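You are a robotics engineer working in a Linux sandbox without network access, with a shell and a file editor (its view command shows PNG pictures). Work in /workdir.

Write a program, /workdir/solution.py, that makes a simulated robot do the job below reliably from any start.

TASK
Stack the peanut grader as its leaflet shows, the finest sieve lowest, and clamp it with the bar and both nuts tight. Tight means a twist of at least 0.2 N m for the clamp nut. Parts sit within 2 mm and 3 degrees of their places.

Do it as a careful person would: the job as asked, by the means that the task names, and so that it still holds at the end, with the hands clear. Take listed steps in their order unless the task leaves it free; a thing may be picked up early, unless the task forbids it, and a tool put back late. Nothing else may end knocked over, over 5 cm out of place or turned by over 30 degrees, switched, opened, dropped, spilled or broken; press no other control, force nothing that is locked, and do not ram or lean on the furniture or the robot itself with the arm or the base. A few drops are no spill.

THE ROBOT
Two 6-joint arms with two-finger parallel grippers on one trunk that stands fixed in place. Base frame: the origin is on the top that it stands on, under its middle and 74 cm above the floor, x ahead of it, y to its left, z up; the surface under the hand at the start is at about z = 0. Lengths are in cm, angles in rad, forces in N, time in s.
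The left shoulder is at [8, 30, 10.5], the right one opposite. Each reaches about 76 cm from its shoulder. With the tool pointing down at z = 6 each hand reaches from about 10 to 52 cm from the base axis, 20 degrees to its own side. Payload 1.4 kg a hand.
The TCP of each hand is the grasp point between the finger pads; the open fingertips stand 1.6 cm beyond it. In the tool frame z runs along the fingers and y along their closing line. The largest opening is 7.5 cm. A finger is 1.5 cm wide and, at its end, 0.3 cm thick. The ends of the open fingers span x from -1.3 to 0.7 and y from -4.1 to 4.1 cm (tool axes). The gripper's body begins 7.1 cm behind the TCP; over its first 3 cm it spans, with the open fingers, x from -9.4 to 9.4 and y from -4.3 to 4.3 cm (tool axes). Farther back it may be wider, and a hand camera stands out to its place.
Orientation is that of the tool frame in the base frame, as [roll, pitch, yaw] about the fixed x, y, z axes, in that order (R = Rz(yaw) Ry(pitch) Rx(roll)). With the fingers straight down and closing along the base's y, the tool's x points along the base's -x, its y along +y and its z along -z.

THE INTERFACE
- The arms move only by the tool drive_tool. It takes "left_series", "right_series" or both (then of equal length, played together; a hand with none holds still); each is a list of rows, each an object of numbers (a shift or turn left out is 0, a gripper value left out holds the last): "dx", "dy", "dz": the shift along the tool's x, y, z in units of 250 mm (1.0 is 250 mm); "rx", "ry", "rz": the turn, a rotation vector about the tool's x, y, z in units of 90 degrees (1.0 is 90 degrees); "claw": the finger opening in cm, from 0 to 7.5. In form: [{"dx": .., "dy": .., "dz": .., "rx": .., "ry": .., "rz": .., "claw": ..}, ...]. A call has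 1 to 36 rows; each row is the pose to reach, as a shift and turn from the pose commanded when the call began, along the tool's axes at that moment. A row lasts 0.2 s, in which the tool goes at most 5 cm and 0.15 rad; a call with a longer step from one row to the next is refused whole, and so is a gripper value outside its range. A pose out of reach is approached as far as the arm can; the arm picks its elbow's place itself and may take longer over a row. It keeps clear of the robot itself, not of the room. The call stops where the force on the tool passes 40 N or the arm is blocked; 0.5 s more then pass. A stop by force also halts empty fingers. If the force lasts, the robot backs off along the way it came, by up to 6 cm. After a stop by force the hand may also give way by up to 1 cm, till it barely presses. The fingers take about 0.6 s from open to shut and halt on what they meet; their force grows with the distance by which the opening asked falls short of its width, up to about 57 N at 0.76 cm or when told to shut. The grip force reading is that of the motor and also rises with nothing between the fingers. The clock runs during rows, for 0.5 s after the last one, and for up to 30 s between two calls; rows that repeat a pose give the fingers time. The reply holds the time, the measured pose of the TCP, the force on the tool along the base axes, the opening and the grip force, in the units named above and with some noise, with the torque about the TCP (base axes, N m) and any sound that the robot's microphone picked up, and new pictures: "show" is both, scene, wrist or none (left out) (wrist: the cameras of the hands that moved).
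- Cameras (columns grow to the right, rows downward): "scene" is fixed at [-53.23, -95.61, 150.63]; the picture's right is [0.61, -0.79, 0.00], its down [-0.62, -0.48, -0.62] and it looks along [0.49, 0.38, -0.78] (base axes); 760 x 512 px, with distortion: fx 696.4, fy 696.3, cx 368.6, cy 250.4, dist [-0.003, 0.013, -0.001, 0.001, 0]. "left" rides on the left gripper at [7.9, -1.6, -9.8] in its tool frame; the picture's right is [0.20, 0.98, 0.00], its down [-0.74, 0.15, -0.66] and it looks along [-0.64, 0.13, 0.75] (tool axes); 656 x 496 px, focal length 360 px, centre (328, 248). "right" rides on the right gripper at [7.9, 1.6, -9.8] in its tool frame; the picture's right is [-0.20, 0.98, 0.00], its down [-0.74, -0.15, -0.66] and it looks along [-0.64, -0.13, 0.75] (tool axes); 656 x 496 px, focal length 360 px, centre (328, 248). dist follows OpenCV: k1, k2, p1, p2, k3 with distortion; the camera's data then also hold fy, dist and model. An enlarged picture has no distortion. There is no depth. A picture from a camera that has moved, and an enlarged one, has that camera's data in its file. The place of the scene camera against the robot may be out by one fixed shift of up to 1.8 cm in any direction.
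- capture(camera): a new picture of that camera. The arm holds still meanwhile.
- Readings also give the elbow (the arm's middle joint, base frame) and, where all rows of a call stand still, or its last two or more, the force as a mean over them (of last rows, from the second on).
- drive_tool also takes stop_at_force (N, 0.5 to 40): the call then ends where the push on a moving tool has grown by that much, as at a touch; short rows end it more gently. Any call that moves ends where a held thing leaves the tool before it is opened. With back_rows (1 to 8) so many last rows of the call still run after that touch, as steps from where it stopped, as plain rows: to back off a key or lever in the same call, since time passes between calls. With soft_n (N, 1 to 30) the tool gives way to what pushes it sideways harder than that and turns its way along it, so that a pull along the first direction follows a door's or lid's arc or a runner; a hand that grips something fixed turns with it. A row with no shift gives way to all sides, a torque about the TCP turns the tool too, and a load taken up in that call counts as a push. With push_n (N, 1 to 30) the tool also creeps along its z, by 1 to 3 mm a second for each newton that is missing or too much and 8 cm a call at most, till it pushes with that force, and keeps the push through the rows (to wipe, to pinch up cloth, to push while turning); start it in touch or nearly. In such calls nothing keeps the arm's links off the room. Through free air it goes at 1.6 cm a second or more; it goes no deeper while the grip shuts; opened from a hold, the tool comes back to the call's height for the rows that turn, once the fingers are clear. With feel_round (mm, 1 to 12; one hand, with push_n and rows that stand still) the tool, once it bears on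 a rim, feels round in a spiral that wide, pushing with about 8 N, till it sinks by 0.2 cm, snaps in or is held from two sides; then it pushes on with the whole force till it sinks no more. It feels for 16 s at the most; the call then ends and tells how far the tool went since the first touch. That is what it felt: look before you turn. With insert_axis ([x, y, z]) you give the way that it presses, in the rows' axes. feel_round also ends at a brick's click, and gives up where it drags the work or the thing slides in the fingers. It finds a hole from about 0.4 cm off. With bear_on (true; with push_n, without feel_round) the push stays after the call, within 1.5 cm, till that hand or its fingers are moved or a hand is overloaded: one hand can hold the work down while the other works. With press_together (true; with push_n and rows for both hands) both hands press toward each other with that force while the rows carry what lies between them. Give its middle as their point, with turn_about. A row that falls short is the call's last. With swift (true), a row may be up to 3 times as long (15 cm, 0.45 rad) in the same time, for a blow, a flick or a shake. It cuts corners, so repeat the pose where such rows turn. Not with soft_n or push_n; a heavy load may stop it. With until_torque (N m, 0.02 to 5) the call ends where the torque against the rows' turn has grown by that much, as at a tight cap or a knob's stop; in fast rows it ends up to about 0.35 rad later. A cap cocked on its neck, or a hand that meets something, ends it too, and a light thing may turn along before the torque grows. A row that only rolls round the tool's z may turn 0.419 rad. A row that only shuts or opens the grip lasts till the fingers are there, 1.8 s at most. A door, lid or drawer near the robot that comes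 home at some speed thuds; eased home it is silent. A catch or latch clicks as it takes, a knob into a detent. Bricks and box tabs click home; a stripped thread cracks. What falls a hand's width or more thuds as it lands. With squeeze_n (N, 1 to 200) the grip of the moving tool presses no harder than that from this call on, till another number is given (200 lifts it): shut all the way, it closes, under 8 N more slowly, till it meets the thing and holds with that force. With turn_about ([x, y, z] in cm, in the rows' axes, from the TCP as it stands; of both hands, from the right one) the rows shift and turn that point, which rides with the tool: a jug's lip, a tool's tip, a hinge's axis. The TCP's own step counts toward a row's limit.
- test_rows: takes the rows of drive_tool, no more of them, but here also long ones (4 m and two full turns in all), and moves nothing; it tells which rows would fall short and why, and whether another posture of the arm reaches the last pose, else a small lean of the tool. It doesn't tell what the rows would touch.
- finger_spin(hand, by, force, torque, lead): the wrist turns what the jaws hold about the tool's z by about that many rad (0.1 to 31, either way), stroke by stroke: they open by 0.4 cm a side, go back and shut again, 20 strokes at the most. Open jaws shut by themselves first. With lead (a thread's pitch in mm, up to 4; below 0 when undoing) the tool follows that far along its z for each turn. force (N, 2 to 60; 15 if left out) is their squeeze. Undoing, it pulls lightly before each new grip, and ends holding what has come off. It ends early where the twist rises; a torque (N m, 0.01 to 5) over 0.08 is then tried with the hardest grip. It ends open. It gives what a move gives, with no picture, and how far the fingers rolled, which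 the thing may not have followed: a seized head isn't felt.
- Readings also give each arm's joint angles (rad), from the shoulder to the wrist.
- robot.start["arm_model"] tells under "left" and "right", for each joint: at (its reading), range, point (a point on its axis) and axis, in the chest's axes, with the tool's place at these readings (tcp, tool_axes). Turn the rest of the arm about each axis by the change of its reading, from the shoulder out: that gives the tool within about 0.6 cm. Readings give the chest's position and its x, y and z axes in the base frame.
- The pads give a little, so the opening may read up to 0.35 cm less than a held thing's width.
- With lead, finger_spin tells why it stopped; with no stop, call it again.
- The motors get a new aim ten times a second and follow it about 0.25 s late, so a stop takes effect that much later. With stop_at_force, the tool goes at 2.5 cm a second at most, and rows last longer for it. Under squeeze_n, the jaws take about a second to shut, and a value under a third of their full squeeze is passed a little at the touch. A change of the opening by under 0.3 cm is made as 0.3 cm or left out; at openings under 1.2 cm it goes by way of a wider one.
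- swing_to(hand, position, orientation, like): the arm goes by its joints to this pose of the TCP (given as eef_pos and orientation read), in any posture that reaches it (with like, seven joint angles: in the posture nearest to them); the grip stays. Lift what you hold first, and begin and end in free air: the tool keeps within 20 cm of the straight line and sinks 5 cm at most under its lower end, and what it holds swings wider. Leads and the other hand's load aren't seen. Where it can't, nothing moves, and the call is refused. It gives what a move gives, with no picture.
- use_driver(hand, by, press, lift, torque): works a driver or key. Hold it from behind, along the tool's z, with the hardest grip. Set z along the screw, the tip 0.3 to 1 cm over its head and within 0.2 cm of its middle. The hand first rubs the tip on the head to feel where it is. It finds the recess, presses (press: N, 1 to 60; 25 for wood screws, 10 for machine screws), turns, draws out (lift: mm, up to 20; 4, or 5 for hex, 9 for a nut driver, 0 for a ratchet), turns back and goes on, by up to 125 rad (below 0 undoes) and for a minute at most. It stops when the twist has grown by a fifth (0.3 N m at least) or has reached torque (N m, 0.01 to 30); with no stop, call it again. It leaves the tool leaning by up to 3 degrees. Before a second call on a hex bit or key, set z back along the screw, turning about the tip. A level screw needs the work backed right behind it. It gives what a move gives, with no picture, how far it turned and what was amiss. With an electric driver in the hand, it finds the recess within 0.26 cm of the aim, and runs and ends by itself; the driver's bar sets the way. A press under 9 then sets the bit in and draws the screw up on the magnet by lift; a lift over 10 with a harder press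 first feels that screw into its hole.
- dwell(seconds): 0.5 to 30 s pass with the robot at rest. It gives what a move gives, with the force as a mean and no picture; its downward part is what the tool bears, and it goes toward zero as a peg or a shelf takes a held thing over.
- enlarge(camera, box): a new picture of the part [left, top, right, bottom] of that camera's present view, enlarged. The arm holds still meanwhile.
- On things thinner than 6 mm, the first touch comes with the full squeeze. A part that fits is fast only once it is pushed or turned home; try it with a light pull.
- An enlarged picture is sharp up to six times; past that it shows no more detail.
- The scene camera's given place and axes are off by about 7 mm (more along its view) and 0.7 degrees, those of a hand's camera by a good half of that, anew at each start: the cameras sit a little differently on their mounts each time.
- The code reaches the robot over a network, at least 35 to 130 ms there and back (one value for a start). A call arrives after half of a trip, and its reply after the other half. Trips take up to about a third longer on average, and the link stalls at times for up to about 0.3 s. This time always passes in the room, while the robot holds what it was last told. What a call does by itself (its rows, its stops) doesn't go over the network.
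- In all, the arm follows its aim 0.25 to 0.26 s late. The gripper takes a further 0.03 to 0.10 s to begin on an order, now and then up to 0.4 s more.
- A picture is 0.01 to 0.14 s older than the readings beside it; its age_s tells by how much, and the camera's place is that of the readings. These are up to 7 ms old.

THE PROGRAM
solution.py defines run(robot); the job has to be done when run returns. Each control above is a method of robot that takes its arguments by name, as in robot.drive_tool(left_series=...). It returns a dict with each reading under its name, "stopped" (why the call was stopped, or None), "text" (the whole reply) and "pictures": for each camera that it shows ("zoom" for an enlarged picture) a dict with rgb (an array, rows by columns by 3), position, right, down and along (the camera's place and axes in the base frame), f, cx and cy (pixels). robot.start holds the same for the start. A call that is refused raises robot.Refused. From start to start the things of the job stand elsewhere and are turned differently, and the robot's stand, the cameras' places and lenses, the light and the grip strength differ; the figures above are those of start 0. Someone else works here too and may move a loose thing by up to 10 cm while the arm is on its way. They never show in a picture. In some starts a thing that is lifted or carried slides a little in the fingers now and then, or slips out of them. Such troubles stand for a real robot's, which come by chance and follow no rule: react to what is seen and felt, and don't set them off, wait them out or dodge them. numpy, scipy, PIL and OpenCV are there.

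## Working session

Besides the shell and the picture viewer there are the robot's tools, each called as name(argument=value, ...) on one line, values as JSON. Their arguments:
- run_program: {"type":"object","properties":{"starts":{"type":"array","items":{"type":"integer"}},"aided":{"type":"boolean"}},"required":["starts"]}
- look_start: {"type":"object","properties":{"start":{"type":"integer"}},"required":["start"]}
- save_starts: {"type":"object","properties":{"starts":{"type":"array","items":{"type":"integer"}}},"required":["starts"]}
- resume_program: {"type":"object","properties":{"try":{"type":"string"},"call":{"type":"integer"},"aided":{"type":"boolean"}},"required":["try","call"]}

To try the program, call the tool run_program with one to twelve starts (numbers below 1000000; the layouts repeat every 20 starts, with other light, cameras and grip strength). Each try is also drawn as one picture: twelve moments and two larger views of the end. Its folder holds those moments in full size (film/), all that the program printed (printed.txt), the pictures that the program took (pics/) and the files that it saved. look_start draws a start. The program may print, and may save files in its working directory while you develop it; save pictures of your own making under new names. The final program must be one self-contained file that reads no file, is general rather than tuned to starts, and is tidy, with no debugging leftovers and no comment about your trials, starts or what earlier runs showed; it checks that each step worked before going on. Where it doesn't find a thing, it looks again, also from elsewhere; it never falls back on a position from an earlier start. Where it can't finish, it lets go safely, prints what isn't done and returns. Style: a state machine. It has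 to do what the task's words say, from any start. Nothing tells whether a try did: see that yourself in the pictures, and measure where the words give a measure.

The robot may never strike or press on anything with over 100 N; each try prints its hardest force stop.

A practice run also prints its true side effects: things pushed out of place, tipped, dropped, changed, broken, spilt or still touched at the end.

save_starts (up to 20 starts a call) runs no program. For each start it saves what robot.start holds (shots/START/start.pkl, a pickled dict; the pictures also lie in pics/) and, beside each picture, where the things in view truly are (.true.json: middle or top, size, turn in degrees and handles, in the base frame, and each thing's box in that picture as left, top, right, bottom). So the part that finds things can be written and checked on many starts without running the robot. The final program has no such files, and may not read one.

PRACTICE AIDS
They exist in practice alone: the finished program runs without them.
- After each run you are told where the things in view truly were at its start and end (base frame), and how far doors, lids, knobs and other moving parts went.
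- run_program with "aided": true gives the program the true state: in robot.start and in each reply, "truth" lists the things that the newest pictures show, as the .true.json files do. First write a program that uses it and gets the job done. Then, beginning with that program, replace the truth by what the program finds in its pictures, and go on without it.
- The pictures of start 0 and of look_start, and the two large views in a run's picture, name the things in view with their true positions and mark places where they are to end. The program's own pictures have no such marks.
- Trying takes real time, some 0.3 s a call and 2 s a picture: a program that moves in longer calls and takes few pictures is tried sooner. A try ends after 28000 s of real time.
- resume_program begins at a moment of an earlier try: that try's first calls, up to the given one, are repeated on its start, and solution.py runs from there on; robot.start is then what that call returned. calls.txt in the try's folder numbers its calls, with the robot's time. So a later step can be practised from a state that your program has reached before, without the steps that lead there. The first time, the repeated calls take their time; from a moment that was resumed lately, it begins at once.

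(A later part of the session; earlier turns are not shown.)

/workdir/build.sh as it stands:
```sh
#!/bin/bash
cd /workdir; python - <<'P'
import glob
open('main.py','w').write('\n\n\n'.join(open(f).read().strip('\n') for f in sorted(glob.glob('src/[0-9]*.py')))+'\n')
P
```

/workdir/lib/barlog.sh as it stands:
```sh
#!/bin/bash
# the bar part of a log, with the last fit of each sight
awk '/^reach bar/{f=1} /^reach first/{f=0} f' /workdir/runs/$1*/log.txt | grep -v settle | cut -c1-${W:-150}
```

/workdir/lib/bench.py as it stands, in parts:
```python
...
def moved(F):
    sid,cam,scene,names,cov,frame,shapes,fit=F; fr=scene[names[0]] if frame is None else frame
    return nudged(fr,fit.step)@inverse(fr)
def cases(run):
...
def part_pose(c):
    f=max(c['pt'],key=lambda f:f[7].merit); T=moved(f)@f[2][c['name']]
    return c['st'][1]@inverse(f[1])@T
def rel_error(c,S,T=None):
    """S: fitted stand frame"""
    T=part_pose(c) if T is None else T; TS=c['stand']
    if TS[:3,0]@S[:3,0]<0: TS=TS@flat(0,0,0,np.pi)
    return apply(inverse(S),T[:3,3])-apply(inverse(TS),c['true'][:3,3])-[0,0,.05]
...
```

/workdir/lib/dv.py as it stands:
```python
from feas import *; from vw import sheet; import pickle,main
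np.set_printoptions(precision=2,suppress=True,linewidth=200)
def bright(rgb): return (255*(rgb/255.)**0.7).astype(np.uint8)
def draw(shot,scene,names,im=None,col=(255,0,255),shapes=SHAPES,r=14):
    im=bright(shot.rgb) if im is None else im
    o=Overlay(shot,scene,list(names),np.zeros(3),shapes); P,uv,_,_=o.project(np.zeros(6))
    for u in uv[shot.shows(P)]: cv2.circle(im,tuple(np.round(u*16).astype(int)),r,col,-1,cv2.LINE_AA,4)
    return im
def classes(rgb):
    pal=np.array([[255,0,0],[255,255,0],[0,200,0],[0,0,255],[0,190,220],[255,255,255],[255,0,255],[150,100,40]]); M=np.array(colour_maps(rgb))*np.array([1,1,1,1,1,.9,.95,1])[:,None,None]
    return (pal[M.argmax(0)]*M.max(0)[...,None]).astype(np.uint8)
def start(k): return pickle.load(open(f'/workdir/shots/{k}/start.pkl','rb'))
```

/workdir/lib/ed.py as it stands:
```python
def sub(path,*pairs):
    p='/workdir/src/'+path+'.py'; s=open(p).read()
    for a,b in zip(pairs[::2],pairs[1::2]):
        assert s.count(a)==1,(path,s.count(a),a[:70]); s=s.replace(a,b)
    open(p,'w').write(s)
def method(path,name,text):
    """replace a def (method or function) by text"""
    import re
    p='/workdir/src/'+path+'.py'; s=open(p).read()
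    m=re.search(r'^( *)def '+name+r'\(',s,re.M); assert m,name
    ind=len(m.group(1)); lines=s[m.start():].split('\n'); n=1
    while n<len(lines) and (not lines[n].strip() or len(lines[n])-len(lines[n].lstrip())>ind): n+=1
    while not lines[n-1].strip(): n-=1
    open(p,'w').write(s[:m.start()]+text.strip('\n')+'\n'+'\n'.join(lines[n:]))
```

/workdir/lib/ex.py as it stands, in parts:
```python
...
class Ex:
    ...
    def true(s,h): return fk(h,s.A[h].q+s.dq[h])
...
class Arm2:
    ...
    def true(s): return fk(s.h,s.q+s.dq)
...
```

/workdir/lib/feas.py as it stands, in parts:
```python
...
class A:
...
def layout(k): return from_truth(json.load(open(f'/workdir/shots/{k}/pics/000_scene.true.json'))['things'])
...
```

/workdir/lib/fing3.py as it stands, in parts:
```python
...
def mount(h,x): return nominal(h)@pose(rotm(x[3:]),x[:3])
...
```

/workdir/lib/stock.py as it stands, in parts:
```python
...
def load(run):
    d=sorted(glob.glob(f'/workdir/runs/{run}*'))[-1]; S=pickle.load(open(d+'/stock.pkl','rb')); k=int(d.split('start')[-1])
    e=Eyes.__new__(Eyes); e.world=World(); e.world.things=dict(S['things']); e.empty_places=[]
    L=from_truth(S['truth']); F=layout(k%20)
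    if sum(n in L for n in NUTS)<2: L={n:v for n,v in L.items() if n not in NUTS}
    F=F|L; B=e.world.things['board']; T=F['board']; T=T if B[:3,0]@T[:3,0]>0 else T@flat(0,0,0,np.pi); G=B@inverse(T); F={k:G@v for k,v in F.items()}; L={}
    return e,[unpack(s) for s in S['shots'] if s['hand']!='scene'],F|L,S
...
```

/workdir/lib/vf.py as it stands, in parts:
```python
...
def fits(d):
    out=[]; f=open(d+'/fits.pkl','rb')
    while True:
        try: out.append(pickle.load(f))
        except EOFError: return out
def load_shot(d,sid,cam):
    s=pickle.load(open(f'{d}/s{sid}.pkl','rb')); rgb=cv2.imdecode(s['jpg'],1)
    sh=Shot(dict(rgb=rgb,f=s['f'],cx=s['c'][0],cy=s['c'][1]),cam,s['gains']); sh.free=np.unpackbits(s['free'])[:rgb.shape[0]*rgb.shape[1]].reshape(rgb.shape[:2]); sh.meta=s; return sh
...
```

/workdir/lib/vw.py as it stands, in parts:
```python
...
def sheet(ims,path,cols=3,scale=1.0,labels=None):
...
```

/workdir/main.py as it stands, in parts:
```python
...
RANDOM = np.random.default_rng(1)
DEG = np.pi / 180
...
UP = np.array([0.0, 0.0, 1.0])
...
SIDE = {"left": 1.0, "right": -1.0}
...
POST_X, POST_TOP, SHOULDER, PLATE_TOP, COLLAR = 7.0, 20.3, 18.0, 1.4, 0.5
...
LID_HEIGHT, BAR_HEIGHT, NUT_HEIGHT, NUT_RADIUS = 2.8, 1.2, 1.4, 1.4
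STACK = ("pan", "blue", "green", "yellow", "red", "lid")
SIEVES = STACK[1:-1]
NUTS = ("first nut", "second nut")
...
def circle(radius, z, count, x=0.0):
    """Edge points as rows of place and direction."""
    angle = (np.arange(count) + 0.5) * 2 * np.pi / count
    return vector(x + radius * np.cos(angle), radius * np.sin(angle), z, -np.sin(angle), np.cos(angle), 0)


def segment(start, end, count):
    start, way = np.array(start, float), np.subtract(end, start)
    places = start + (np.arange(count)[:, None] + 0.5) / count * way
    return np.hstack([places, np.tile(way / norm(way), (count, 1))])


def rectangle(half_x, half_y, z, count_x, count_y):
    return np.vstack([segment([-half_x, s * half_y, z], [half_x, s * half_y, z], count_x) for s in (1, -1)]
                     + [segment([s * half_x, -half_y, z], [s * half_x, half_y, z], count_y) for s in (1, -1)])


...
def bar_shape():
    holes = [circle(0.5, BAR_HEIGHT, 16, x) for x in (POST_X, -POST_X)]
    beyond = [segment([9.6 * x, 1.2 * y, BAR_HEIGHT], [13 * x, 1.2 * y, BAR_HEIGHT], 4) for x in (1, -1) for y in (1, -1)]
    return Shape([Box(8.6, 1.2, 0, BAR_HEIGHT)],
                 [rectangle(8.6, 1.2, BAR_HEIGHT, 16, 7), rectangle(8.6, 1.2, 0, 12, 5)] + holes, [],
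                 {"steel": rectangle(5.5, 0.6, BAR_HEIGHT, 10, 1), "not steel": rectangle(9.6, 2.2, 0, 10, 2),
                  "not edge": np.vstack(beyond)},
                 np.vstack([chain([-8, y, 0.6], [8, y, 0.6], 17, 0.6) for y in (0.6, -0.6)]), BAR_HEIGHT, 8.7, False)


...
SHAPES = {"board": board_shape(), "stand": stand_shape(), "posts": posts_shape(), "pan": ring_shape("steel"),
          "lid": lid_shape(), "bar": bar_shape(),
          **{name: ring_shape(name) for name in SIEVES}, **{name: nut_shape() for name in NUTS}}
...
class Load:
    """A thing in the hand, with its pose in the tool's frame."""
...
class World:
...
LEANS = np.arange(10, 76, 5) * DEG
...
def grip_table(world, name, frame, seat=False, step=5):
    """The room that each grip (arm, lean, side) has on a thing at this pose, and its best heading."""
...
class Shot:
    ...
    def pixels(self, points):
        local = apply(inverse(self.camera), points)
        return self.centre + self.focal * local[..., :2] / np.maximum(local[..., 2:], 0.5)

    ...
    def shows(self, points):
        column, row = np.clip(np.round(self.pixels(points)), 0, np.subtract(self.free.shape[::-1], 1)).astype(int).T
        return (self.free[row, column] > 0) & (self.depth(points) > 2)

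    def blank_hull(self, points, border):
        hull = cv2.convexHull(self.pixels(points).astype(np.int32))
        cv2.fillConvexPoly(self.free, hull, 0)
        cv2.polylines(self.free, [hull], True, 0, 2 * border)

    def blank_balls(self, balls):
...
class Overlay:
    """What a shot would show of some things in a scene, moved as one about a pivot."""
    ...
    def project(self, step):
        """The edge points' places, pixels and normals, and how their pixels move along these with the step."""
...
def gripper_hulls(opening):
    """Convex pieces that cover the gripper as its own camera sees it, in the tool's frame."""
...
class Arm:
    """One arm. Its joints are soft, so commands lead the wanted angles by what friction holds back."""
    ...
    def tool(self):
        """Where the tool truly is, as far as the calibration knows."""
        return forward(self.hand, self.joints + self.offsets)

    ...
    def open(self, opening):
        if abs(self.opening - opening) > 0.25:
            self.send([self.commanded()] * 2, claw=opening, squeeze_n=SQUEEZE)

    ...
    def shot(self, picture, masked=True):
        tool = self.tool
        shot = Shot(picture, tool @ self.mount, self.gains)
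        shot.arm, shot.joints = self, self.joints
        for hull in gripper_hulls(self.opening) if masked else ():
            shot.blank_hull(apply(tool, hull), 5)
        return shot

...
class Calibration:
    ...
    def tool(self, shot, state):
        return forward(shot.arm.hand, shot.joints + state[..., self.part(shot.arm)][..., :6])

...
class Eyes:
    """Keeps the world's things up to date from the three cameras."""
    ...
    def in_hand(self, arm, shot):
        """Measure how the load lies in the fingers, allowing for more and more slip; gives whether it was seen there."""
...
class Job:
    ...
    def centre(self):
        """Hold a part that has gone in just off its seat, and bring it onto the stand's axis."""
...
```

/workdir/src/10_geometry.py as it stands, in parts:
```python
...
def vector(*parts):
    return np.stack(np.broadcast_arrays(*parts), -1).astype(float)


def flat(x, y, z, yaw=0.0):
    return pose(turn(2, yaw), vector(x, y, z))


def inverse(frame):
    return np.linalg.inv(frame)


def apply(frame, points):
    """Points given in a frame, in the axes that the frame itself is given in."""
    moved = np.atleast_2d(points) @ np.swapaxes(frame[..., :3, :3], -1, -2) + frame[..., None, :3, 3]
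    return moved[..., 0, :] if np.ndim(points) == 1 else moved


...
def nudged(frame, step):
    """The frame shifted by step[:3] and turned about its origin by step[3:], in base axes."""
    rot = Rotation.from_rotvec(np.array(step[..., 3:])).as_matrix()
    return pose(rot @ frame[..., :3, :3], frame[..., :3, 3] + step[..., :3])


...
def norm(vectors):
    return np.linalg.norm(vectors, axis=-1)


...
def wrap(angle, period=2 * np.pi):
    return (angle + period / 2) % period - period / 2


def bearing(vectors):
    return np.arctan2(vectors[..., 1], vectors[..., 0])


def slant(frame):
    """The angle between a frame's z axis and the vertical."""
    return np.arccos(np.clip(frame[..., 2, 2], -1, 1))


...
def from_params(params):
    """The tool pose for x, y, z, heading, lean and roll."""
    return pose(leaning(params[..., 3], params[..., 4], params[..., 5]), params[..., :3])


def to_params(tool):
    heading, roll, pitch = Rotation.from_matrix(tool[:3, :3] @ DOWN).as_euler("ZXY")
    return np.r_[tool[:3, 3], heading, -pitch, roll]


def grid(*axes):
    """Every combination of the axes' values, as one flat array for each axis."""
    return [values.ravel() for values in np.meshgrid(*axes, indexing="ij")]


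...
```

```bash
cd /workdir; cp lib/cases.pkl lib/cases032.pkl; cat > lib/barb.py <<'E'
"""bar in hand: error of the bar's pose in the stand's axes, refitted with the present code"""
import sys; sys.path.insert(0,'/workdir/lib')
from bench import *
def collect():
    C=[]
    for r in sorted(glob.glob('/workdir/runs/03[2345]_*'))+sorted(glob.glob('/workdir/runs/03[6-9]_*')):
        if not os.path.exists(r+'/fits.pkl'): continue
        c=[c for c in cases(r.split('/')[-1]) if c['name']=='bar' and c['held'] and c['true'][2,3]>18.5]
        C+=c[::max(1,len(c)//10)][:12]
    return C
class FakeArm: pass
def refit(c):
    sid,cam,scene,names,cov,frame,shapes,fit=c['pt'][0]; sh=load_shot(c['d'],sid,cam); ex=sh.meta['extra']; hand=sh.meta['hand']
    a=Arm.__new__(Arm); a.hand=hand; a.reply=ex['reply']; a.mount=ex['mount']; a.offsets=ex['offsets']; a.gains=sh.gains; a.load=Load(*ex['load'],True)
    a.load=Load('bar',nudged(a.load.frame,RANDOM.normal(size=6)*[.1,0,.05,0,.01,0]),False)
    shot=a.shot(dict(rgb=sh.rgb,f=sh.focal,cx=sh.centre[0]+.5,cy=sh.centre[1]+.5))
    e=Eyes.__new__(Eyes); e.world=World(); e.world.things={k:v for k,v in scene.items() if k!='bar'}
    got=[]; lo=m.locate
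    def spy(*x,**k): got.append((x,lo(*x,**k))); return got[-1][1]
    m.locate=spy; ok=e.in_hand(a,shot); m.locate=lo
    x,g=max(got,key=lambda t:t[1].closeness)
    T=c['st'][1]@inverse(shot.camera)@a.tool@a.load.frame
    f=c['st']; S=moved(f)@f[2][f[3][0]]; TS=c['stand']
    if TS[:3,0]@S[:3,0]<0: TS=TS@flat(0,0,0,np.pi)
    yaw=wrap(bearing((inverse(S)@T)[:3,0])-bearing((inverse(TS)@c['true'])[:3,0]),np.pi)/DEG
    im=(bright(shot.rgb)*(0.7+0.3*shot.free[...,None])).astype(np.uint8); im=draw(shot,{'bar':a.tool@a.load.frame},['bar'],im,(255,0,255),SHAPES,20)
    return dict(run=c['run'],sid=sid,ok=ok,e=rel_error(c,S,T),old=rel_error(c,S),yaw=yaw,tilt=slant(inverse(S)@T)/DEG,true_tilt=slant(c['true'])/DEG,fit=g,n=len(got),lean=to_params(a.tool)[4]/DEG,off=(inverse(a.load.frame)[:3,3]*np.sign(a.load.frame[2,0]))[0],im=im)
if __name__=='__main__':
    import multiprocessing as mp,os
    if not os.path.exists('/tmp/barc.pkl') or '-n' in sys.argv: pickle.dump(collect(),open('/tmp/barc.pkl','wb'))
    C=pickle.load(open('/tmp/barc.pkl','rb'))
    with mp.Pool(2) as p: out=p.map(refit,C,2)
    pickle.dump(out,open('/tmp/baro.pkl','wb'))
    G=collections.defaultdict(list)
    for o in out: G[o['run'][1:],round(o['lean']/10)*10].append(o)
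    for k,v in G.items():
        E=np.array([o['e'] for o in v]); O=np.array([o['old'] for o in v]); f=[o['fit'] for o in v]
        print(k,len(v),f"off {v[0]['off']:.1f} ok {sum(o['ok'] for o in v)} n {np.mean([o['n'] for o in v]):.1f} med",np.median(E,0),'sd',E.std(0),'old',np.median(O,0),f"yaw {np.median([o['yaw'] for o in v]):.1f} tilt {np.median([o['tilt']-o['true_tilt'] for o in v]):.1f} ev {np.median([x.evidence for x in f]):.2f} m {np.median([x.matched for x in f]):.2f} s {np.median([x.seen for x in f]):.2f}")
    E=np.array([o['e'] for o in out]); print('all',len(E),'ok',sum(o['ok'] for o in out),'median abs',np.median(abs(E),0),'90%',np.percentile(abs(E),90,axis=0))
E
export OMP_NUM_THREADS=1 OPENBLAS_NUM_THREADS=1; time python lib/barb.py -n
```

```text
('32_start17', 50) 9 off 2.7 ok 9 n 2.4 med [ 0.   -0.21 -0.01] sd [0.13 0.1  0.13] old [ 0.08 -0.21  0.15] yaw 1.5 tilt 0.7 ev 0.89 m 0.79 s 0.64
('32_start17', 30) 2 off 0.0 ok 2 n 1.0 med [ 0.01 -0.29  0.01] sd [0.15 0.02 0.09] old [ 0.02 -0.29 -0.  ] yaw 2.3 tilt 0.4 ev 1.03 m 0.89 s 0.62
('32_start4', 40) 4 off -3.5 ok 4 n 1.5 med [-0.01 -0.    0.06] sd [0.17 0.17 0.94] old [-0.14 -0.    0.1 ] yaw 0.2 tilt 1.7 ev 0.76 m 0.83 s 0.54
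('32_start4', 50) 6 off -3.6 ok 6 n 1.3 med [-0.06  0.06  0.08] sd [0.18 0.03 0.58] old [-0.12  0.06  0.06] yaw -0.2 tilt 0.4 ev 0.70 m 0.92 s 0.53
('32_start9', 30) 8 off -0.5 ok 8 n 1.1 med [-0.03 -0.02  0.03] sd [0.06 0.04 0.05] old [-0.03 -0.01  0.03] yaw 0.0 tilt 0.4 ev 0.87 m 0.91 s 0.65
('32_start9', 40) 1 off -0.5 ok 1 n 1.0 med [-0.02 -0.06 -0.01] sd [0. 0. 0.] old [-0.05 -0.05  0.01] yaw 0.0 tilt 0.2 ev 1.03 m 0.95 s 0.66
('33_start0', 40) 5 off 2.2 ok 5 n 1.0 med [-0.02  0.03 -0.02] sd [0.02 0.08 0.03] old [-0.01  0.03 -0.02] yaw 0.1 tilt 0.9 ev 1.00 m 0.89 s 0.64
('33_start0', 80) 4 off -4.2 ok 4 n 1.5 med [-1.07 -0.02  0.02] sd [0.5  0.07 0.04] old [-1.08 -0.03  0.03] yaw 0.8 tilt -0.2 ev 0.38 m 0.85 s 0.64
('33_start0', 70) 3 off -5.2 ok 3 n 1.3 med [-1.05  0.03 -0.08] sd [0.12 0.02 0.05] old [-0.98  0.02 -0.09] yaw -0.2 tilt -2.0 ev 0.44 m 0.91 s 0.65
('33_start1', 30) 10 off -0.1 ok 10 n 1.1 med [ 0.06 -0.04 -0.03] sd [0.06 0.03 0.06] old [ 0.05 -0.04 -0.03] yaw -0.1 tilt 0.5 ev 1.08 m 0.91 s 0.60
('33_start2', 40) 2 off -0.6 ok 2 n 1.0 med [ 0.08  0.14 -0.11] sd [0.01 0.02 0.01] old [ 0.07  0.13 -0.11] yaw -0.3 tilt 0.9 ev 1.01 m 0.90 s 0.67
('33_start2', 50) 5 off -3.6 ok 5 n 1.2 med [ 1.08 -0.01  1.26] sd [0.32 0.07 0.33] old [ 1.07 -0.01  1.26] yaw -0.2 tilt -6.0 ev 0.33 m 1.00 s 0.32
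('33_start2', 60) 4 off -3.9 ok 4 n 1.0 med [1.02 0.07 1.34] sd [0.23 0.12 0.15] old [1.04 0.08 1.34] yaw -0.6 tilt -6.8 ev 0.26 m 0.99 s 0.32
('33_start3', 30) 2 off 2.5 ok 2 n 1.5 med [ 0.17  0.31 -0.56] sd [0.12 0.22 0.59] old [ 0.16  0.31 -0.56] yaw -0.3 tilt -89.5 ev 0.95 m 0.90 s 0.54
('33_start3', 40) 6 off -0.5 ok 6 n 1.0 med [-0.02  0.09 -0.07] sd [0.07 0.1  0.41] old [-0.    0.1  -0.08] yaw -0.1 tilt 0.8 ev 0.99 m 0.86 s 0.67
('33_start3', 50) 1 off 2.6 ok 1 n 3.0 med [ 0.04  0.18 -0.05] sd [0. 0. 0.] old [ 0.02  0.16 -0.05] yaw 0.0 tilt 0.9 ev 0.86 m 0.75 s 0.61
('33_start3', 60) 1 off -4.4 ok 1 n 1.0 med [ 0.8  -0.07  0.31] sd [0. 0. 0.] old [ 0.7  -0.07  0.31] yaw -1.0 tilt -169.6 ev 0.26 m 0.95 s 0.33
('33_start5', 40) 1 off -3.7 ok 1 n 1.0 med [ 0.07 -0.24  0.03] sd [0. 0. 0.] old [ 0.08 -0.32  0.03] yaw -1.2 tilt 1.0 ev 0.72 m 0.81 s 0.51
('33_start5', 50) 10 off -3.9 ok 10 n 1.0 med [-0.13  0.47  0.1 ] sd [0.08 0.31 0.01] old [-0.11  0.45  0.1 ] yaw -3.6 tilt 0.5 ev 0.61 m 0.97 s 0.45
('33_start7', 40) 4 off -0.7 ok 4 n 1.0 med [0.05 0.17 0.02] sd [0.06 0.02 0.02] old [0.05 0.17 0.01] yaw 1.1 tilt 0.7 ev 0.79 m 0.86 s 0.67
('33_start7', 60) 4 off -4.3 ok 4 n 3.5 med [ 0.19  0.32 -2.44] sd [0.49 0.33 3.63] old [ 0.27  0.29 -2.41] yaw -3.5 tilt 9.6 ev 0.82 m 0.89 s 0.89
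('33_start7', 80) 1 off -4.8 ok 0 n 6.0 med [-0.97  0.48 -8.56] sd [0. 0. 0.] old [-1.76 -0.51 -2.02] yaw -3.4 tilt -27.7 ev -0.08 m 0.28 s 0.51
('33_start7', 50) 2 off -4.5 ok 2 n 2.5 med [-0.52 -0.02  1.31] sd [0.4  0.02 0.45] old [-0.44  0.34  1.23] yaw 0.5 tilt -8.9 ev 0.20 m 0.84 s 0.32
('33_start7', 70) 1 off -3.6 ok 1 n 3.0 med [ 0.01  0.04 -0.02] sd [0. 0. 0.] old [ 0.01  0.04 -0.02] yaw -0.0 tilt 0.5 ev 0.30 m 0.93 s 0.49
all 96 ok 95 median abs [0.1  0.08 0.08] 90% [1.02 0.42 1.4 ]
real	0m14.675s
user	0m22.996s
sys	0m2.225s
```

```bash
cd /workdir; cat > /tmp/e1.py <<'E'
from ed import *
sub('50_vision','''    def blank_hull(self, points, border):
        hull = cv2.convexHull(self.pixels(points).astype(np.int32))
        cv2.fillConvexPoly(self.free, hull, 0)
        cv2.polylines(self.free, [hull], True, 0, 2 * border)
''','''    def silhouette(self, points, border):
        """Which pixels the convex hull of some points covers, with a border."""
        hull, mask = cv2.convexHull(self.pixels(points).astype(np.int32)), np.zeros_like(self.free)
        cv2.fillConvexPoly(mask, hull, 1)
        return cv2.polylines(mask, [hull], True, 1, 2 * border) > 0
''')
sub('60_arm','''        for hull in gripper_hulls(self.opening) if masked else ():
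            shot.blank_hull(apply(tool, hull), 5)
''','''        in_front = False
        if self.load is not None and self.load.name == "bar":
            in_front = shot.silhouette(apply(tool @ self.load.frame, BAR_CORNERS), 14)
        for hull in gripper_hulls(self.opening) if masked else ():
            is_far = hull[:, 1].min() * self.mount[1, 3] < 0 < hull[:, 1].min() * hull[:, 1].max()
            shot.free[shot.silhouette(apply(tool, hull), 5) & ~np.logical_and(in_front, is_far)] = 0
''')
sub('20_shapes','''STACK = (''','''BAR_CORNERS = vector(*grid([-8.6, 8.6], [-1.2, 1.2], [0, BAR_HEIGHT]))
STACK = (''','''    holes = [circle(0.5, BAR_HEIGHT, 16, x) for x in (POST_X, -POST_X)]
''','''    holes = [circle(0.5, z, 16, x) for x in (POST_X, -POST_X) for z in (0, BAR_HEIGHT)]
    corners = [segment(low, high, 4) for low, high in BAR_CORNERS.reshape(4, 2, 3)]
''','''rectangle(8.6, 1.2, 0, 12, 5)] + holes, [],''','''rectangle(8.6, 1.2, 0, 12, 7)] + holes + corners, [],''')
E
PYTHONPATH=lib python /tmp/e1.py; ./build.sh; export OMP_NUM_THREADS=1 OPENBLAS_NUM_THREADS=1; python lib/barb.py; cat > lib/barv.py <<'E'
import sys; sys.path.insert(0,'/workdir/lib')
from dv import *
out=pickle.load(open('/tmp/baro.pkl','rb')); sel=[]
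for a in sys.argv[1:]:
    r,l=a.split(':'); c=[o for o in out if o['run'].endswith(r) and round(o['lean']/10)*10==int(l)]; sel.append(c[len(c)//2])
sheet([o['im'] for o in sel],'/workdir/view/a.png',3 if len(sel)>4 else 2,0.8 if len(sel)>4 else 1,[f"{o['run']} s{o['sid']} {o['e']} m{o['fit'].matched:.2f}" for o in sel])
E
python lib/barv.py 3_start0:80 3_start2:60 3_start5:50 3_start7:50 2_start17:50 3_start1:30
```

```text
('32_start17', 50) 9 off 2.7 ok 9 n 2.2 med [-0.   -0.21 -0.01] sd [0.13 0.09 0.13] old [ 0.08 -0.21  0.15] yaw 1.6 tilt 0.6 ev 0.90 m 0.79 s 0.60
('32_start17', 30) 2 off 0.1 ok 2 n 1.0 med [ 0.02 -0.3  -0.01] sd [0.12 0.02 0.06] old [ 0.02 -0.29 -0.  ] yaw 2.4 tilt 0.6 ev 1.02 m 0.87 s 0.58
('32_start4', 40) 4 off -3.5 ok 4 n 1.0 med [-0.06 -0.    0.12] sd [0.04 0.01 0.04] old [-0.14 -0.    0.1 ] yaw 0.3 tilt 1.0 ev 0.89 m 0.87 s 0.67
('32_start4', 50) 6 off -3.5 ok 6 n 1.3 med [-0.    0.06  0.08] sd [0.1  0.03 0.06] old [-0.12  0.06  0.06] yaw -0.3 tilt 0.4 ev 0.87 m 0.91 s 0.66
('32_start9', 30) 8 off -0.5 ok 8 n 1.0 med [-0.03 -0.02  0.03] sd [0.05 0.04 0.05] old [-0.03 -0.01  0.03] yaw 0.1 tilt 0.5 ev 0.96 m 0.92 s 0.67
('32_start9', 40) 1 off -0.5 ok 1 n 1.0 med [-0.03 -0.05  0.  ] sd [0. 0. 0.] old [-0.05 -0.05  0.01] yaw 0.0 tilt 0.2 ev 1.08 m 0.95 s 0.68
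('33_start0', 40) 5 off 2.2 ok 5 n 1.0 med [-0.03  0.02 -0.02] sd [0.02 0.09 0.03] old [-0.01  0.03 -0.02] yaw 0.1 tilt 0.8 ev 0.98 m 0.88 s 0.61
('33_start0', 80) 4 off -4.2 ok 4 n 1.5 med [-0.07 -0.08  0.15] sd [0.12 0.03 0.05] old [-1.08 -0.03  0.03] yaw -0.1 tilt -0.1 ev 0.60 m 0.90 s 0.80
('33_start0', 70) 3 off -4.2 ok 3 n 2.7 med [-0.08 -0.03  0.12] sd [0.07 0.02 0.04] old [-0.98  0.02 -0.09] yaw -1.1 tilt 0.1 ev 0.60 m 0.91 s 0.74
('33_start1', 30) 10 off -0.1 ok 10 n 1.0 med [ 0.06 -0.04 -0.03] sd [0.07 0.03 0.06] old [ 0.05 -0.04 -0.03] yaw -0.1 tilt 0.5 ev 1.05 m 0.90 s 0.56
('33_start2', 40) 2 off -0.6 ok 2 n 1.0 med [ 0.08  0.14 -0.11] sd [0.01 0.03 0.02] old [ 0.07  0.13 -0.11] yaw -0.3 tilt 0.9 ev 1.02 m 0.87 s 0.66
('33_start2', 50) 5 off -3.6 ok 5 n 1.0 med [ 1.09 -0.05  1.26] sd [0.34 0.07 0.33] old [ 1.07 -0.01  1.26] yaw -0.5 tilt -5.8 ev 0.62 m 0.93 s 0.64
('33_start2', 60) 4 off -3.8 ok 4 n 1.0 med [0.97 0.05 1.34] sd [0.26 0.14 0.15] old [1.04 0.08 1.34] yaw -0.6 tilt -6.8 ev 0.66 m 0.92 s 0.65
('33_start3', 30) 2 off 2.6 ok 2 n 1.0 med [ 0.09  0.26 -0.5 ] sd [0.15 0.23 0.58] old [ 0.16  0.31 -0.56] yaw -0.4 tilt -89.4 ev 0.95 m 0.88 s 0.56
('33_start3', 40) 6 off -0.5 ok 6 n 1.0 med [-0.02  0.09 -0.06] sd [0.07 0.09 0.41] old [-0.    0.1  -0.08] yaw -0.1 tilt 0.7 ev 1.07 m 0.86 s 0.70
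('33_start3', 50) 1 off 2.6 ok 1 n 3.0 med [ 0.06  0.19 -0.05] sd [0. 0. 0.] old [ 0.02  0.16 -0.05] yaw 0.2 tilt 0.7 ev 0.91 m 0.74 s 0.58
('33_start3', 60) 1 off -4.2 ok 1 n 1.0 med [ 0.55 -0.08  0.3 ] sd [0. 0. 0.] old [ 0.7  -0.07  0.31] yaw -1.6 tilt -169.6 ev 0.68 m 0.93 s 0.67
('33_start5', 40) 1 off -3.6 ok 1 n 1.0 med [ 0.09 -0.18  0.04] sd [0. 0. 0.] old [ 0.08 -0.32  0.03] yaw -1.0 tilt 1.0 ev 0.86 m 0.84 s 0.66
('33_start5', 50) 10 off -3.9 ok 10 n 1.0 med [-0.1   0.45  0.1 ] sd [0.09 0.31 0.02] old [-0.11  0.45  0.1 ] yaw -3.5 tilt 0.5 ev 0.81 m 0.96 s 0.63
('33_start7', 40) 4 off -0.7 ok 4 n 1.0 med [0.05 0.12 0.02] sd [0.06 0.02 0.01] old [0.05 0.17 0.01] yaw 1.1 tilt 0.8 ev 0.91 m 0.84 s 0.72
('33_start7', 60) 4 off -5.1 ok 4 n 3.2 med [-0.15  0.08 -0.78] sd [0.7  0.38 3.21] old [ 0.27  0.29 -2.41] yaw -2.1 tilt 5.5 ev 0.72 m 0.80 s 0.89
('33_start7', 80) 1 off -4.7 ok 0 n 6.0 med [-1.03  0.45 -8.4 ] sd [0. 0. 0.] old [-1.76 -0.51 -2.02] yaw -3.2 tilt -27.0 ev 0.53 m 0.67 s 1.00
('33_start7', 50) 2 off -3.9 ok 2 n 2.5 med [-0.21 -0.02  0.9 ] sd [0.09 0.02 0.85] old [-0.44  0.34  1.23] yaw 0.5 tilt -6.3 ev 0.47 m 0.79 s 0.74
('33_start7', 70) 1 off -3.7 ok 1 n 3.0 med [-0.04  0.02 -0.03] sd [0. 0. 0.] old [ 0.01  0.04 -0.02] yaw -0.0 tilt 0.4 ev 0.46 m 0.91 s 0.72
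all 96 ok 95 median abs [0.09 0.08 0.08] 90% [0.52 0.3  1.29]
```

View /workdir/view/a.png

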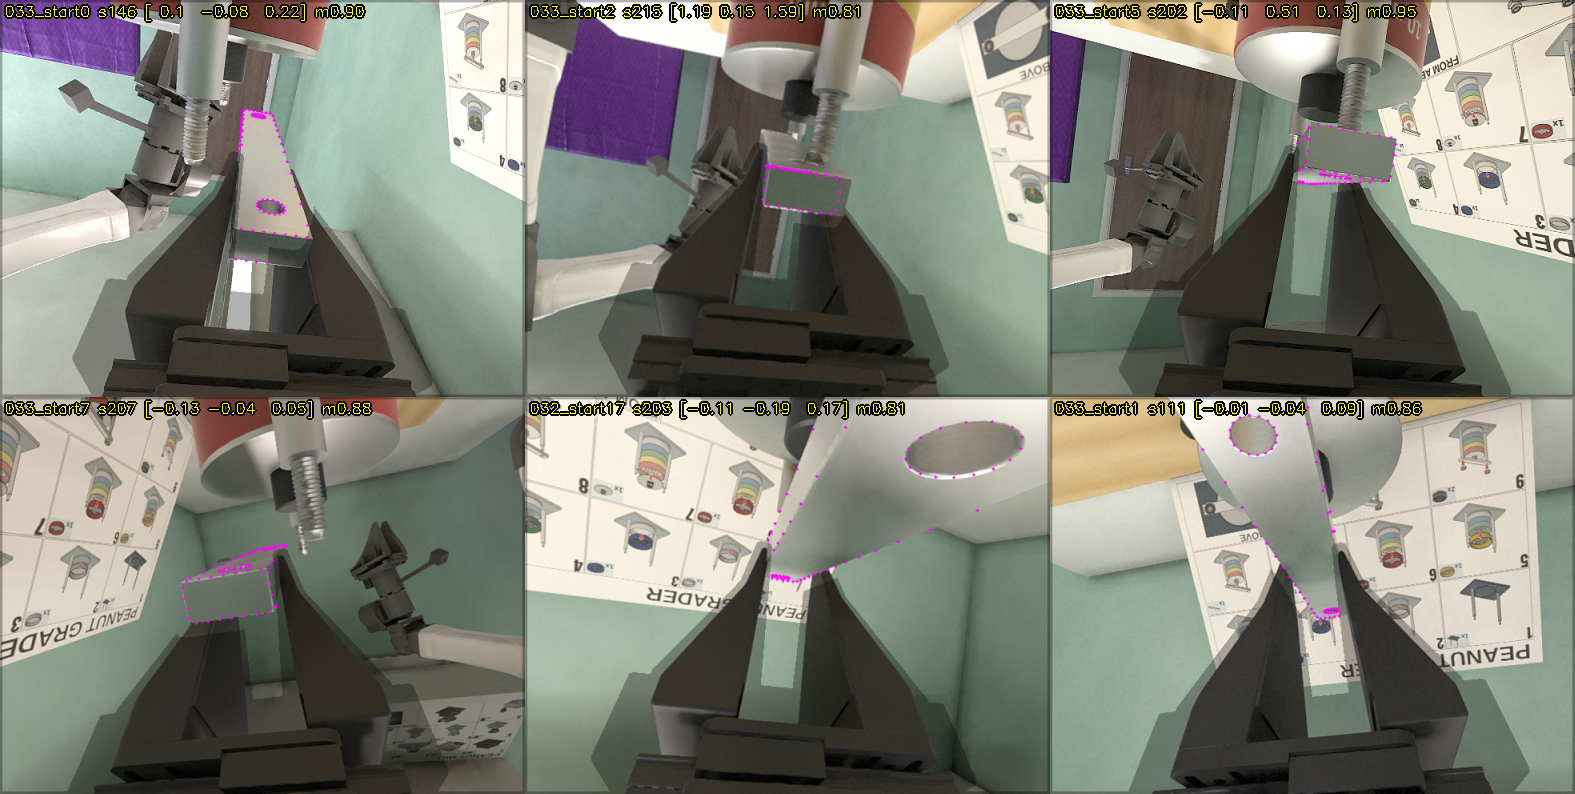

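```bash
cd /workdir; for r in 033_start2 033_start7 033_start0; do echo == $r; lib/barlog.sh $r | awk '/final True/{f=1} f' | grep -E "^(carry|align|thread|lower)|sight|plan|TROUB" | head -16 | cut -c1-150; done
```

```text
== 033_start2
    plan bar left lean 60 side -1.0 pick -18 place [-87.82  60.  ] final True goal [ 37.98 -13.48  19.2 ] slant 0
carry bar [300] t=587 cpu=59 real=602
    sight [302] [-3.21 -0.05 -3.43] [-1.51 -0.11 -1.44] load [-1.02  0.01  3.92] F [-4.6, 4.0, -4.5] TRUE [-0.4   3.3  21.45] tilt 0
align bar [302] t=592 cpu=59 real=607
    sight [303] [-3.19 -0.03 -3.43] [-1.52 -0.09 -1.38] load [-1.02  0.01  3.93] F [-6.0, 3.6, -5.3] TRUE [-0.4   3.3  21.45] tilt 0
    sight [310] [-2.42 -0.05 -2.97] [-0.06  0.06  0.29] load [-1.02  0.01  3.95] F [-8.0, 5.8, -5.7] TRUE [-0.4   2.5  20.95] tilt 0
    sight [316] [-2.42 -0.14 -2.13] [-2.14 -0.86 -0.  ] load [-0.89  0.02  3.98] F [-1.3, 1.3, -4.6] TRUE [-0.5   2.5  20.05] tilt 0
    sight [323] [-2.48 -0.14 -2.7 ] [-0.22 -0.14  0.09] load [-0.88  0.02  3.97] F [-0.6, 0.4, -0.9] TRUE [-0.5   2.6  20.65] tilt 0
thread bar [323] t=618 cpu=61 real=632
    sight [331] [-0.46 -0.13 -0.75] [-0.43  1.58 -2.84] load [0.85 0.58 4.94] F [-3.8, 2.9, -3.4] TRUE [-0.5   0.   20.65] tilt 0
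  TROUBLE the bar is not in the hand
    plan bar right lean 40 side -1.0 pick 13 place [ 2.52 40.  ] final False goal [28.41  6.38  1.2 ] slant 0
carry bar [364] t=696 cpu=66 real=701
  TROUBLE the right hand was stopped (stopped in row 5 (right hand): the held thing left the tool; the commanded pose is now the measured one)
    plan bar right lean 45 side 1.0 pick 7 place [-27.25  45.  ] final False goal [ 37.85 -13.39  19.15] slant 0
carry bar [386] t=757 cpu=70 real=745
== 033_start7
    plan bar right lean 55 side -1.0 pick 17 place [85.82 55.  ] final True goal [42.74 -0.49 19.2 ] slant 0
carry bar [385] t=755 cpu=68 real=781
    sight [387] [-2.53  1.89 -0.45] [14.49 -0.93 -4.23] load [5.37 0.06 5.81] F [-9.6, -1.2, -7.4] TRUE [ 0.4   2.41 25.05] tilt 6
align bar [387] t=761 cpu=69 real=788
  TROUBLE the stand is out of sight
carry bar [390] t=766 cpu=71 real=796
    sight [392] [-2.79  0.   -8.47] [-17.55   0.56   0.71] load [0.32 0.02 4.83] F [7.9, 0.5, 3.9] TRUE [ 0.86  2.6  27.89] tilt 20
align bar [392] t=769 cpu=72 real=800
  TROUBLE the stand is out of sight
carry bar [395] t=775 cpu=74 real=810
    sight [397] [-2.62  1.64 -0.19] [14.24 -0.76  0.54] load [ 3.99 -0.01  6.06] F [-9.0, -3.2, -9.7] TRUE [ 0.85  2.72 23.55] tilt 0
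align bar [397] t=778 cpu=75 real=814
    sight [398] [-2.54  1.57 -0.17] [14.29 -1.17 -0.09] load [3.99 0.06 6.06] F [-9.8, -3.2, -8.6] TRUE [ 0.85  2.72 23.55] tilt 0
    sight [405] [-1.59  1.25  0.5 ] [10.1  -7.82  1.2 ] load [7.29 0.85 5.81] F [7.1, 1.1, 2.2] TRUE [ 0.92  2.51 25.97] tilt 16
  TROUBLE the stand is out of sight
    plan bar left lean 40 side -1.0 pick -64 place [-33.71  40.  ] final False goal [21.97 -0.69  1.2 ] slant 0
== 033_start0
    plan bar left lean 75 side -1.0 pick -42 place [-92.06  75.  ] final True goal [ 36.87 -25.43  19.2 ] slant 0
  TROUBLE the bar is not in the hand
  TROUBLE the left hand is held back
  TROUBLE the left hand is held back
    plan bar right lean 40 side -1.0 pick 13 place [-32.06  40.  ] final False goal [ 36.78 -25.4   19.15] slant 0
carry bar [327] t=667 cpu=62 real=643
    sight [329] [ 0.14 -0.31 -1.95] [ 0.02 -1.11  0.  ] load [-1.45  0.    3.8 ] F [-3.8, -2.9, -7.0] TRUE [-0.39 -0.31 19.85] tilt 0
align bar [329] t=673 cpu=63 real=650
    sight [330] [ 0.15 -0.32 -1.98] [ 0.16 -1.15 -0.02] load [-1.44  0.01  3.78] F [-3.5, -2.2, -6.7] TRUE [-0.39 -0.31 19.85] tilt 0
    sight [337] [ 0.02  0.01 -0.35] [ 0.06 -0.04  0.13] load [-1.43  0.    3.78] F [-1.8, -0.5, -5.1] TRUE [ 0.01 -0.2  18.25] tilt 0
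lower bar [337] t=683 cpu=64 real=660
    sight [339] [ 0.04  0.05 -0.03] [-0.28  0.84 -0.05] load [-1.46  0.02  3.77] F [2.8, 2.2, 5.5] TRUE [ 0.01 -0.3  17.95] tilt 0
    plan bar left lean 75 side -1.0 pick -32 place [-92.15  75.  ] final True goal [ 36.9 -25.5  19.2] slant 0
carry bar [352] t=712 cpu=65 real=687
    sight [354] [-3.41 -0.16 -3.2 ] [ 1.04 -2.06 -1.84] load [-0.04 -0.01  4.4 ] F [-7.4, 9.2, -5.3] TRUE [-0.48  3.28 20.95] tilt 3
align bar [354] t=716 cpu=66 real=694
```

```bash
cd /workdir/lib; cat > barf.py <<'E'
from feas import *
np.set_printoptions(precision=1,suppress=True,linewidth=220)
print('leans',(LEANS/DEG)[4:])
for k in range(20):
    w=World(); w.things=layout(k); w.arms={h:A(h) for h in SIDE}; S=w.things['stand']
    for h,o in w.arms.items(): o.tool=from_params(np.array([22,47*SIDE[h],20,0,.3,0]))
    for i,n in enumerate(STACK): w.things[n]=S@flat(0,0,1.4+2.75*i)
    w.things.pop('bar')
    R,H=grip_table(w,'bar',S@flat(0,0,18),True)
    if R[:,:8].max()>2: continue
    a=R.max((1,2)).argmax()
    print(k,S[:2,3],round(bearing(S[:3,0])/DEG),'LR'[a],'mid',R[a,6:,0],'near',R[a,6:,1], 'other %.1f'%R[1-a].max())
E
python barf.py
```

```text
leans [30. 35. 40. 45. 50. 55. 60. 65. 70. 75.]
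0 [ 35.7 -25.6] -92 L mid [-60.5 -51.9 -43.3 -35.  -26.9 -19.1  -2.9  -0.3] near [-52.2 -44.  -35.8 -27.8 -20.   -7.3   1.2   1. ] other -17.5
2 [ 37. -15.] -90 R mid [-10.6  -8.7  -7.   -5.8  -4.9  -4.6  -5.1  -7.2] near [-14.2 -13.2 -12.7 -12.6 -13.1 -14.6 -17.4 -22.4] other 1.9
3 [ 40.1 -14.3] -48 L mid [-23.9 -15.4   0.6   2.4   1.9   1.2   0.5  -0.2] near [-15.3   0.6   2.5   2.3   1.9   1.6   1.2   1. ] other -7.0
5 [42.2  2.8] -81 L mid [-14.6  -0.    1.8   2.4   1.8   1.1   0.4  -0.3] near [-5.   0.9  2.4  2.3  1.9  1.5  1.2  1. ] other 1.2
6 [44.4  0.1] -96 R mid [-25.2 -19.5 -13.6   0.4   1.8   1.1   0.4  -0.3] near [-21.4 -16.2  -0.6   1.2   1.9   1.5   1.2   1. ] other 1.2
7 [42.   1.1] -91 R mid [-23.4 -18.   -7.5   0.7   1.8   1.1   0.4  -0.3] near [-20.1 -15.2  -0.4   1.3   1.9   1.5   1.2   1. ] other 1.8
8 [43.8  5.6] -91 L mid [-26.  -20.5 -15.4  -4.    0.7   1.1   0.4  -0.3] near [-27.2 -22.7 -18.1  -8.6  -1.8   1.5   1.2   0.9] other 1.5
10 [43.9  0.8] -84 L mid [-22.9 -17.3  -2.1   1.    1.8   1.1   0.4  -0.3] near [-19.3 -14.2  -0.    1.8   1.9   1.5   1.2   1. ] other 1.2
14 [38.2 -1.5] 88 R mid [-3.8  1.2  2.4  2.4  1.8  1.1  0.4 -0.3] near [-2.9  1.9  2.4  2.3  1.9  1.5  1.2  1. ] other 2.4
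18 [ 36.  -20.3] -90 L mid [-45.3 -37.2 -29.2 -21.4 -13.8   0.8   0.5  -0.3] near [-37.9 -30.2 -22.6 -15.2   0.4   1.5   1.2   1. ] other -10.2
```

```bash
cd /workdir; cat > lib/nutb.py <<'E'
import sys,os; sys.path.insert(0,'/workdir/lib')
from bench import *
C=[]
for r in sorted(glob.glob('/workdir/runs/03[2-9]_*'))+sorted(glob.glob('/workdir/runs/02[5-9]_*')):
    if os.path.exists(r+'/fits.pkl'):
        try: C+=[c for c in cases(r.split('/')[-1]) if c['name'] in NUTS and c['true'][2,3]>19.5]
        except Exception as e: print(r,e)
pickle.dump(C,open('/tmp/nutc.pkl','wb'))
G=collections.defaultdict(list)
for c in C:
    f=c['st']; S=moved(f)@f[2][f[3][0]]; T=part_pose(c); e=S[:3,:3]@rel_error(c,S); cam=f[1]
    ray=T[:3,3]-cam[:3,3]; h=ray*[1,1,0]/norm(ray[:2]); side=np.cross(UP,h)
    x=apply(inverse(S),T[:3,3])[0]
    G[c['run'][1:],c['name'][0],c['held'],np.sign(x)].append(np.r_[e@h,e@side,e[2],norm(ray),np.degrees(np.arcsin(-ray[2]/norm(ray))),np.degrees(wrap(bearing(h)-bearing(S[:3,0]*np.sign(x)))),f[7].matched,f[7].seen,f[3][0]=='stand'])
for k,v in G.items():
    v=np.array(v); md=np.median(v,0); print(*k,len(v),'along,side,z',md[:3],'sd',v[:,:3].std(0),'dist %.0f elev %.0f az %.0f m %.2f s %.2f full %d'%tuple(md[3:]))
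E
python lib/nutb.py
```

```text
32_start4 f True 1.0 6 along,side,z [ 0.23  0.   -0.04] sd [0.02 0.01 0.02] dist 14 elev 15 az 78 m 0.78 s 0.34 full 0
32_start4 f False 1.0 5 along,side,z [ 0.09 -0.03  0.02] sd [0.02 0.04 0.05] dist 14 elev 19 az 167 m 0.67 s 0.54 full 0
32_start4 s True -1.0 7 along,side,z [0.15 0.01 0.1 ] sd [0.13 0.02 0.13] dist 13 elev 22 az -27 m 0.68 s 0.28 full 0
32_start9 f True -1.0 5 along,side,z [0.01 0.06 0.  ] sd [0.02 0.02 0.03] dist 14 elev 21 az -111 m 0.69 s 0.53 full 1
32_start9 f False -1.0 5 along,side,z [-0.    0.01  0.03] sd [0.04 0.01 0.03] dist 15 elev 22 az -110 m 0.67 s 0.53 full 1
33_start1 f True -1.0 21 along,side,z [ 0.17 -0.02 -0.03] sd [0.09 0.03 0.04] dist 13 elev 23 az -96 m 0.69 s 0.47 full 0
33_start1 f False -1.0 5 along,side,z [ 0.1  -0.02  0.01] sd [0.02 0.04 0.05] dist 14 elev 19 az -90 m 0.69 s 0.36 full 0
33_start1 s True -1.0 4 along,side,z [ 3.49 -0.48 -0.07] sd [3.41 0.59 0.26] dist 13 elev 24 az -171 m 0.82 s 0.25 full 0
33_start1 s True 1.0 12 along,side,z [ 0.46  0.02 -0.09] sd [2.08 3.63 0.15] dist 14 elev 6 az 79 m 0.69 s 0.33 full 0
33_start1 s False 1.0 2 along,side,z [10.72  2.86  0.5 ] sd [1.37 9.34 0.46] dist 18 elev 25 az -12 m 0.77 s 0.20 full 0
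```

```bash
cd /workdir; cat > /tmp/nv.py <<'E'
import sys; sys.path.insert(0,'/workdir/lib')
from bench import *
C=pickle.load(open('/tmp/nutc.pkl','rb')); ims=[]; L=[]
for run,nm,k in (('032_start4','f',3),('032_start9','f',2),('033_start1','f',8),('032_start4','s',4)):
    c=[c for c in C if c['run']==run and c['name'][0]==nm and c['held']][k]
    f=c['st']; sh=load_shot(c['d'],c['sid'],f[1]); T=part_pose(c); S=moved(f)
    u=sh.pixels(T[:3,3])-[0,25]; K=3.2; A=np.array([[K,0,330-K*u[0]],[0,K,330-K*u[1]]])
    im=cv2.warpAffine((255*(sh.rgb/255.)**0.55).astype(np.uint8),A,(660,660),flags=cv2.INTER_CUBIC)
    sc={n:S@f[2][n] for n in f[3]}|{c['name']:T}
    for names,col in (([c['name']],(255,0,255)),(f[3],(0,255,255))):
        P,uv,_,_=Overlay(sh,sc,list(names),np.zeros(3)).project(np.zeros(6))
        for p in uv[sh.shows(P)]: cv2.circle(im,tuple(np.round((A@np.r_[p,1])*16).astype(int)),22,col,-1,cv2.LINE_AA,4)
    ims.append(im); L.append(run+nm)
sheet(ims,'/workdir/view/a.png',2,1,L)
E
python /tmp/nv.py; python -c "
import json
print([t for t in json.load(open('shots/4/pics/000_scene.true.json'))['things'] if 'nut' in t['name'] or 'bar' in t['name']])"
```

```text
[{'name': 'clamp bar', 'centre': [19.8, -4.2, 1.8], 'size': [17.2, 2.4, 1.2], 'yaw': -43.0, 'tilt': 10, 'foot_top_z': [0.0, 3.6], 'box': [451, 252, 470, 333]}, {'name': 'clamp nut', 'centre': [21.9, 30.2, 1.9], 'size': [2.8, 2.8, 1.4], 'yaw': 135.0, 'tilt': 0, 'foot_top_z': [1.2, 2.6], 'box': [309, 383, 326, 400]}, {'name': 'clamp nut', 'centre': [46.2, -16.4, 1.9], 'size': [2.8, 2.8, 1.4], 'yaw': 38.0, 'tilt': 0, 'foot_top_z': [1.2, 2.6], 'box': [402, 182, 416, 194]}, {'name': 'peanut grader board', 'centre': [37.0, 0.0, 0.6], 'size': [76.0, 34.0, 1.2], 'yaw': -90.0, 'tilt': 0, 'foot_top_z': [0.0, 1.2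], 'box': [181, 139, 565, 431]}, {'name': 'peanut grader leaflet', 'centre': [64.2, 0.0, 13.3], 'size': [42.0, 19.3, 26.5], 'yaw': -90.0, 'tilt': 0, 'foot_top_z': [0.0, 26.5], 'box': [182, 38, 398, 224]}]
```

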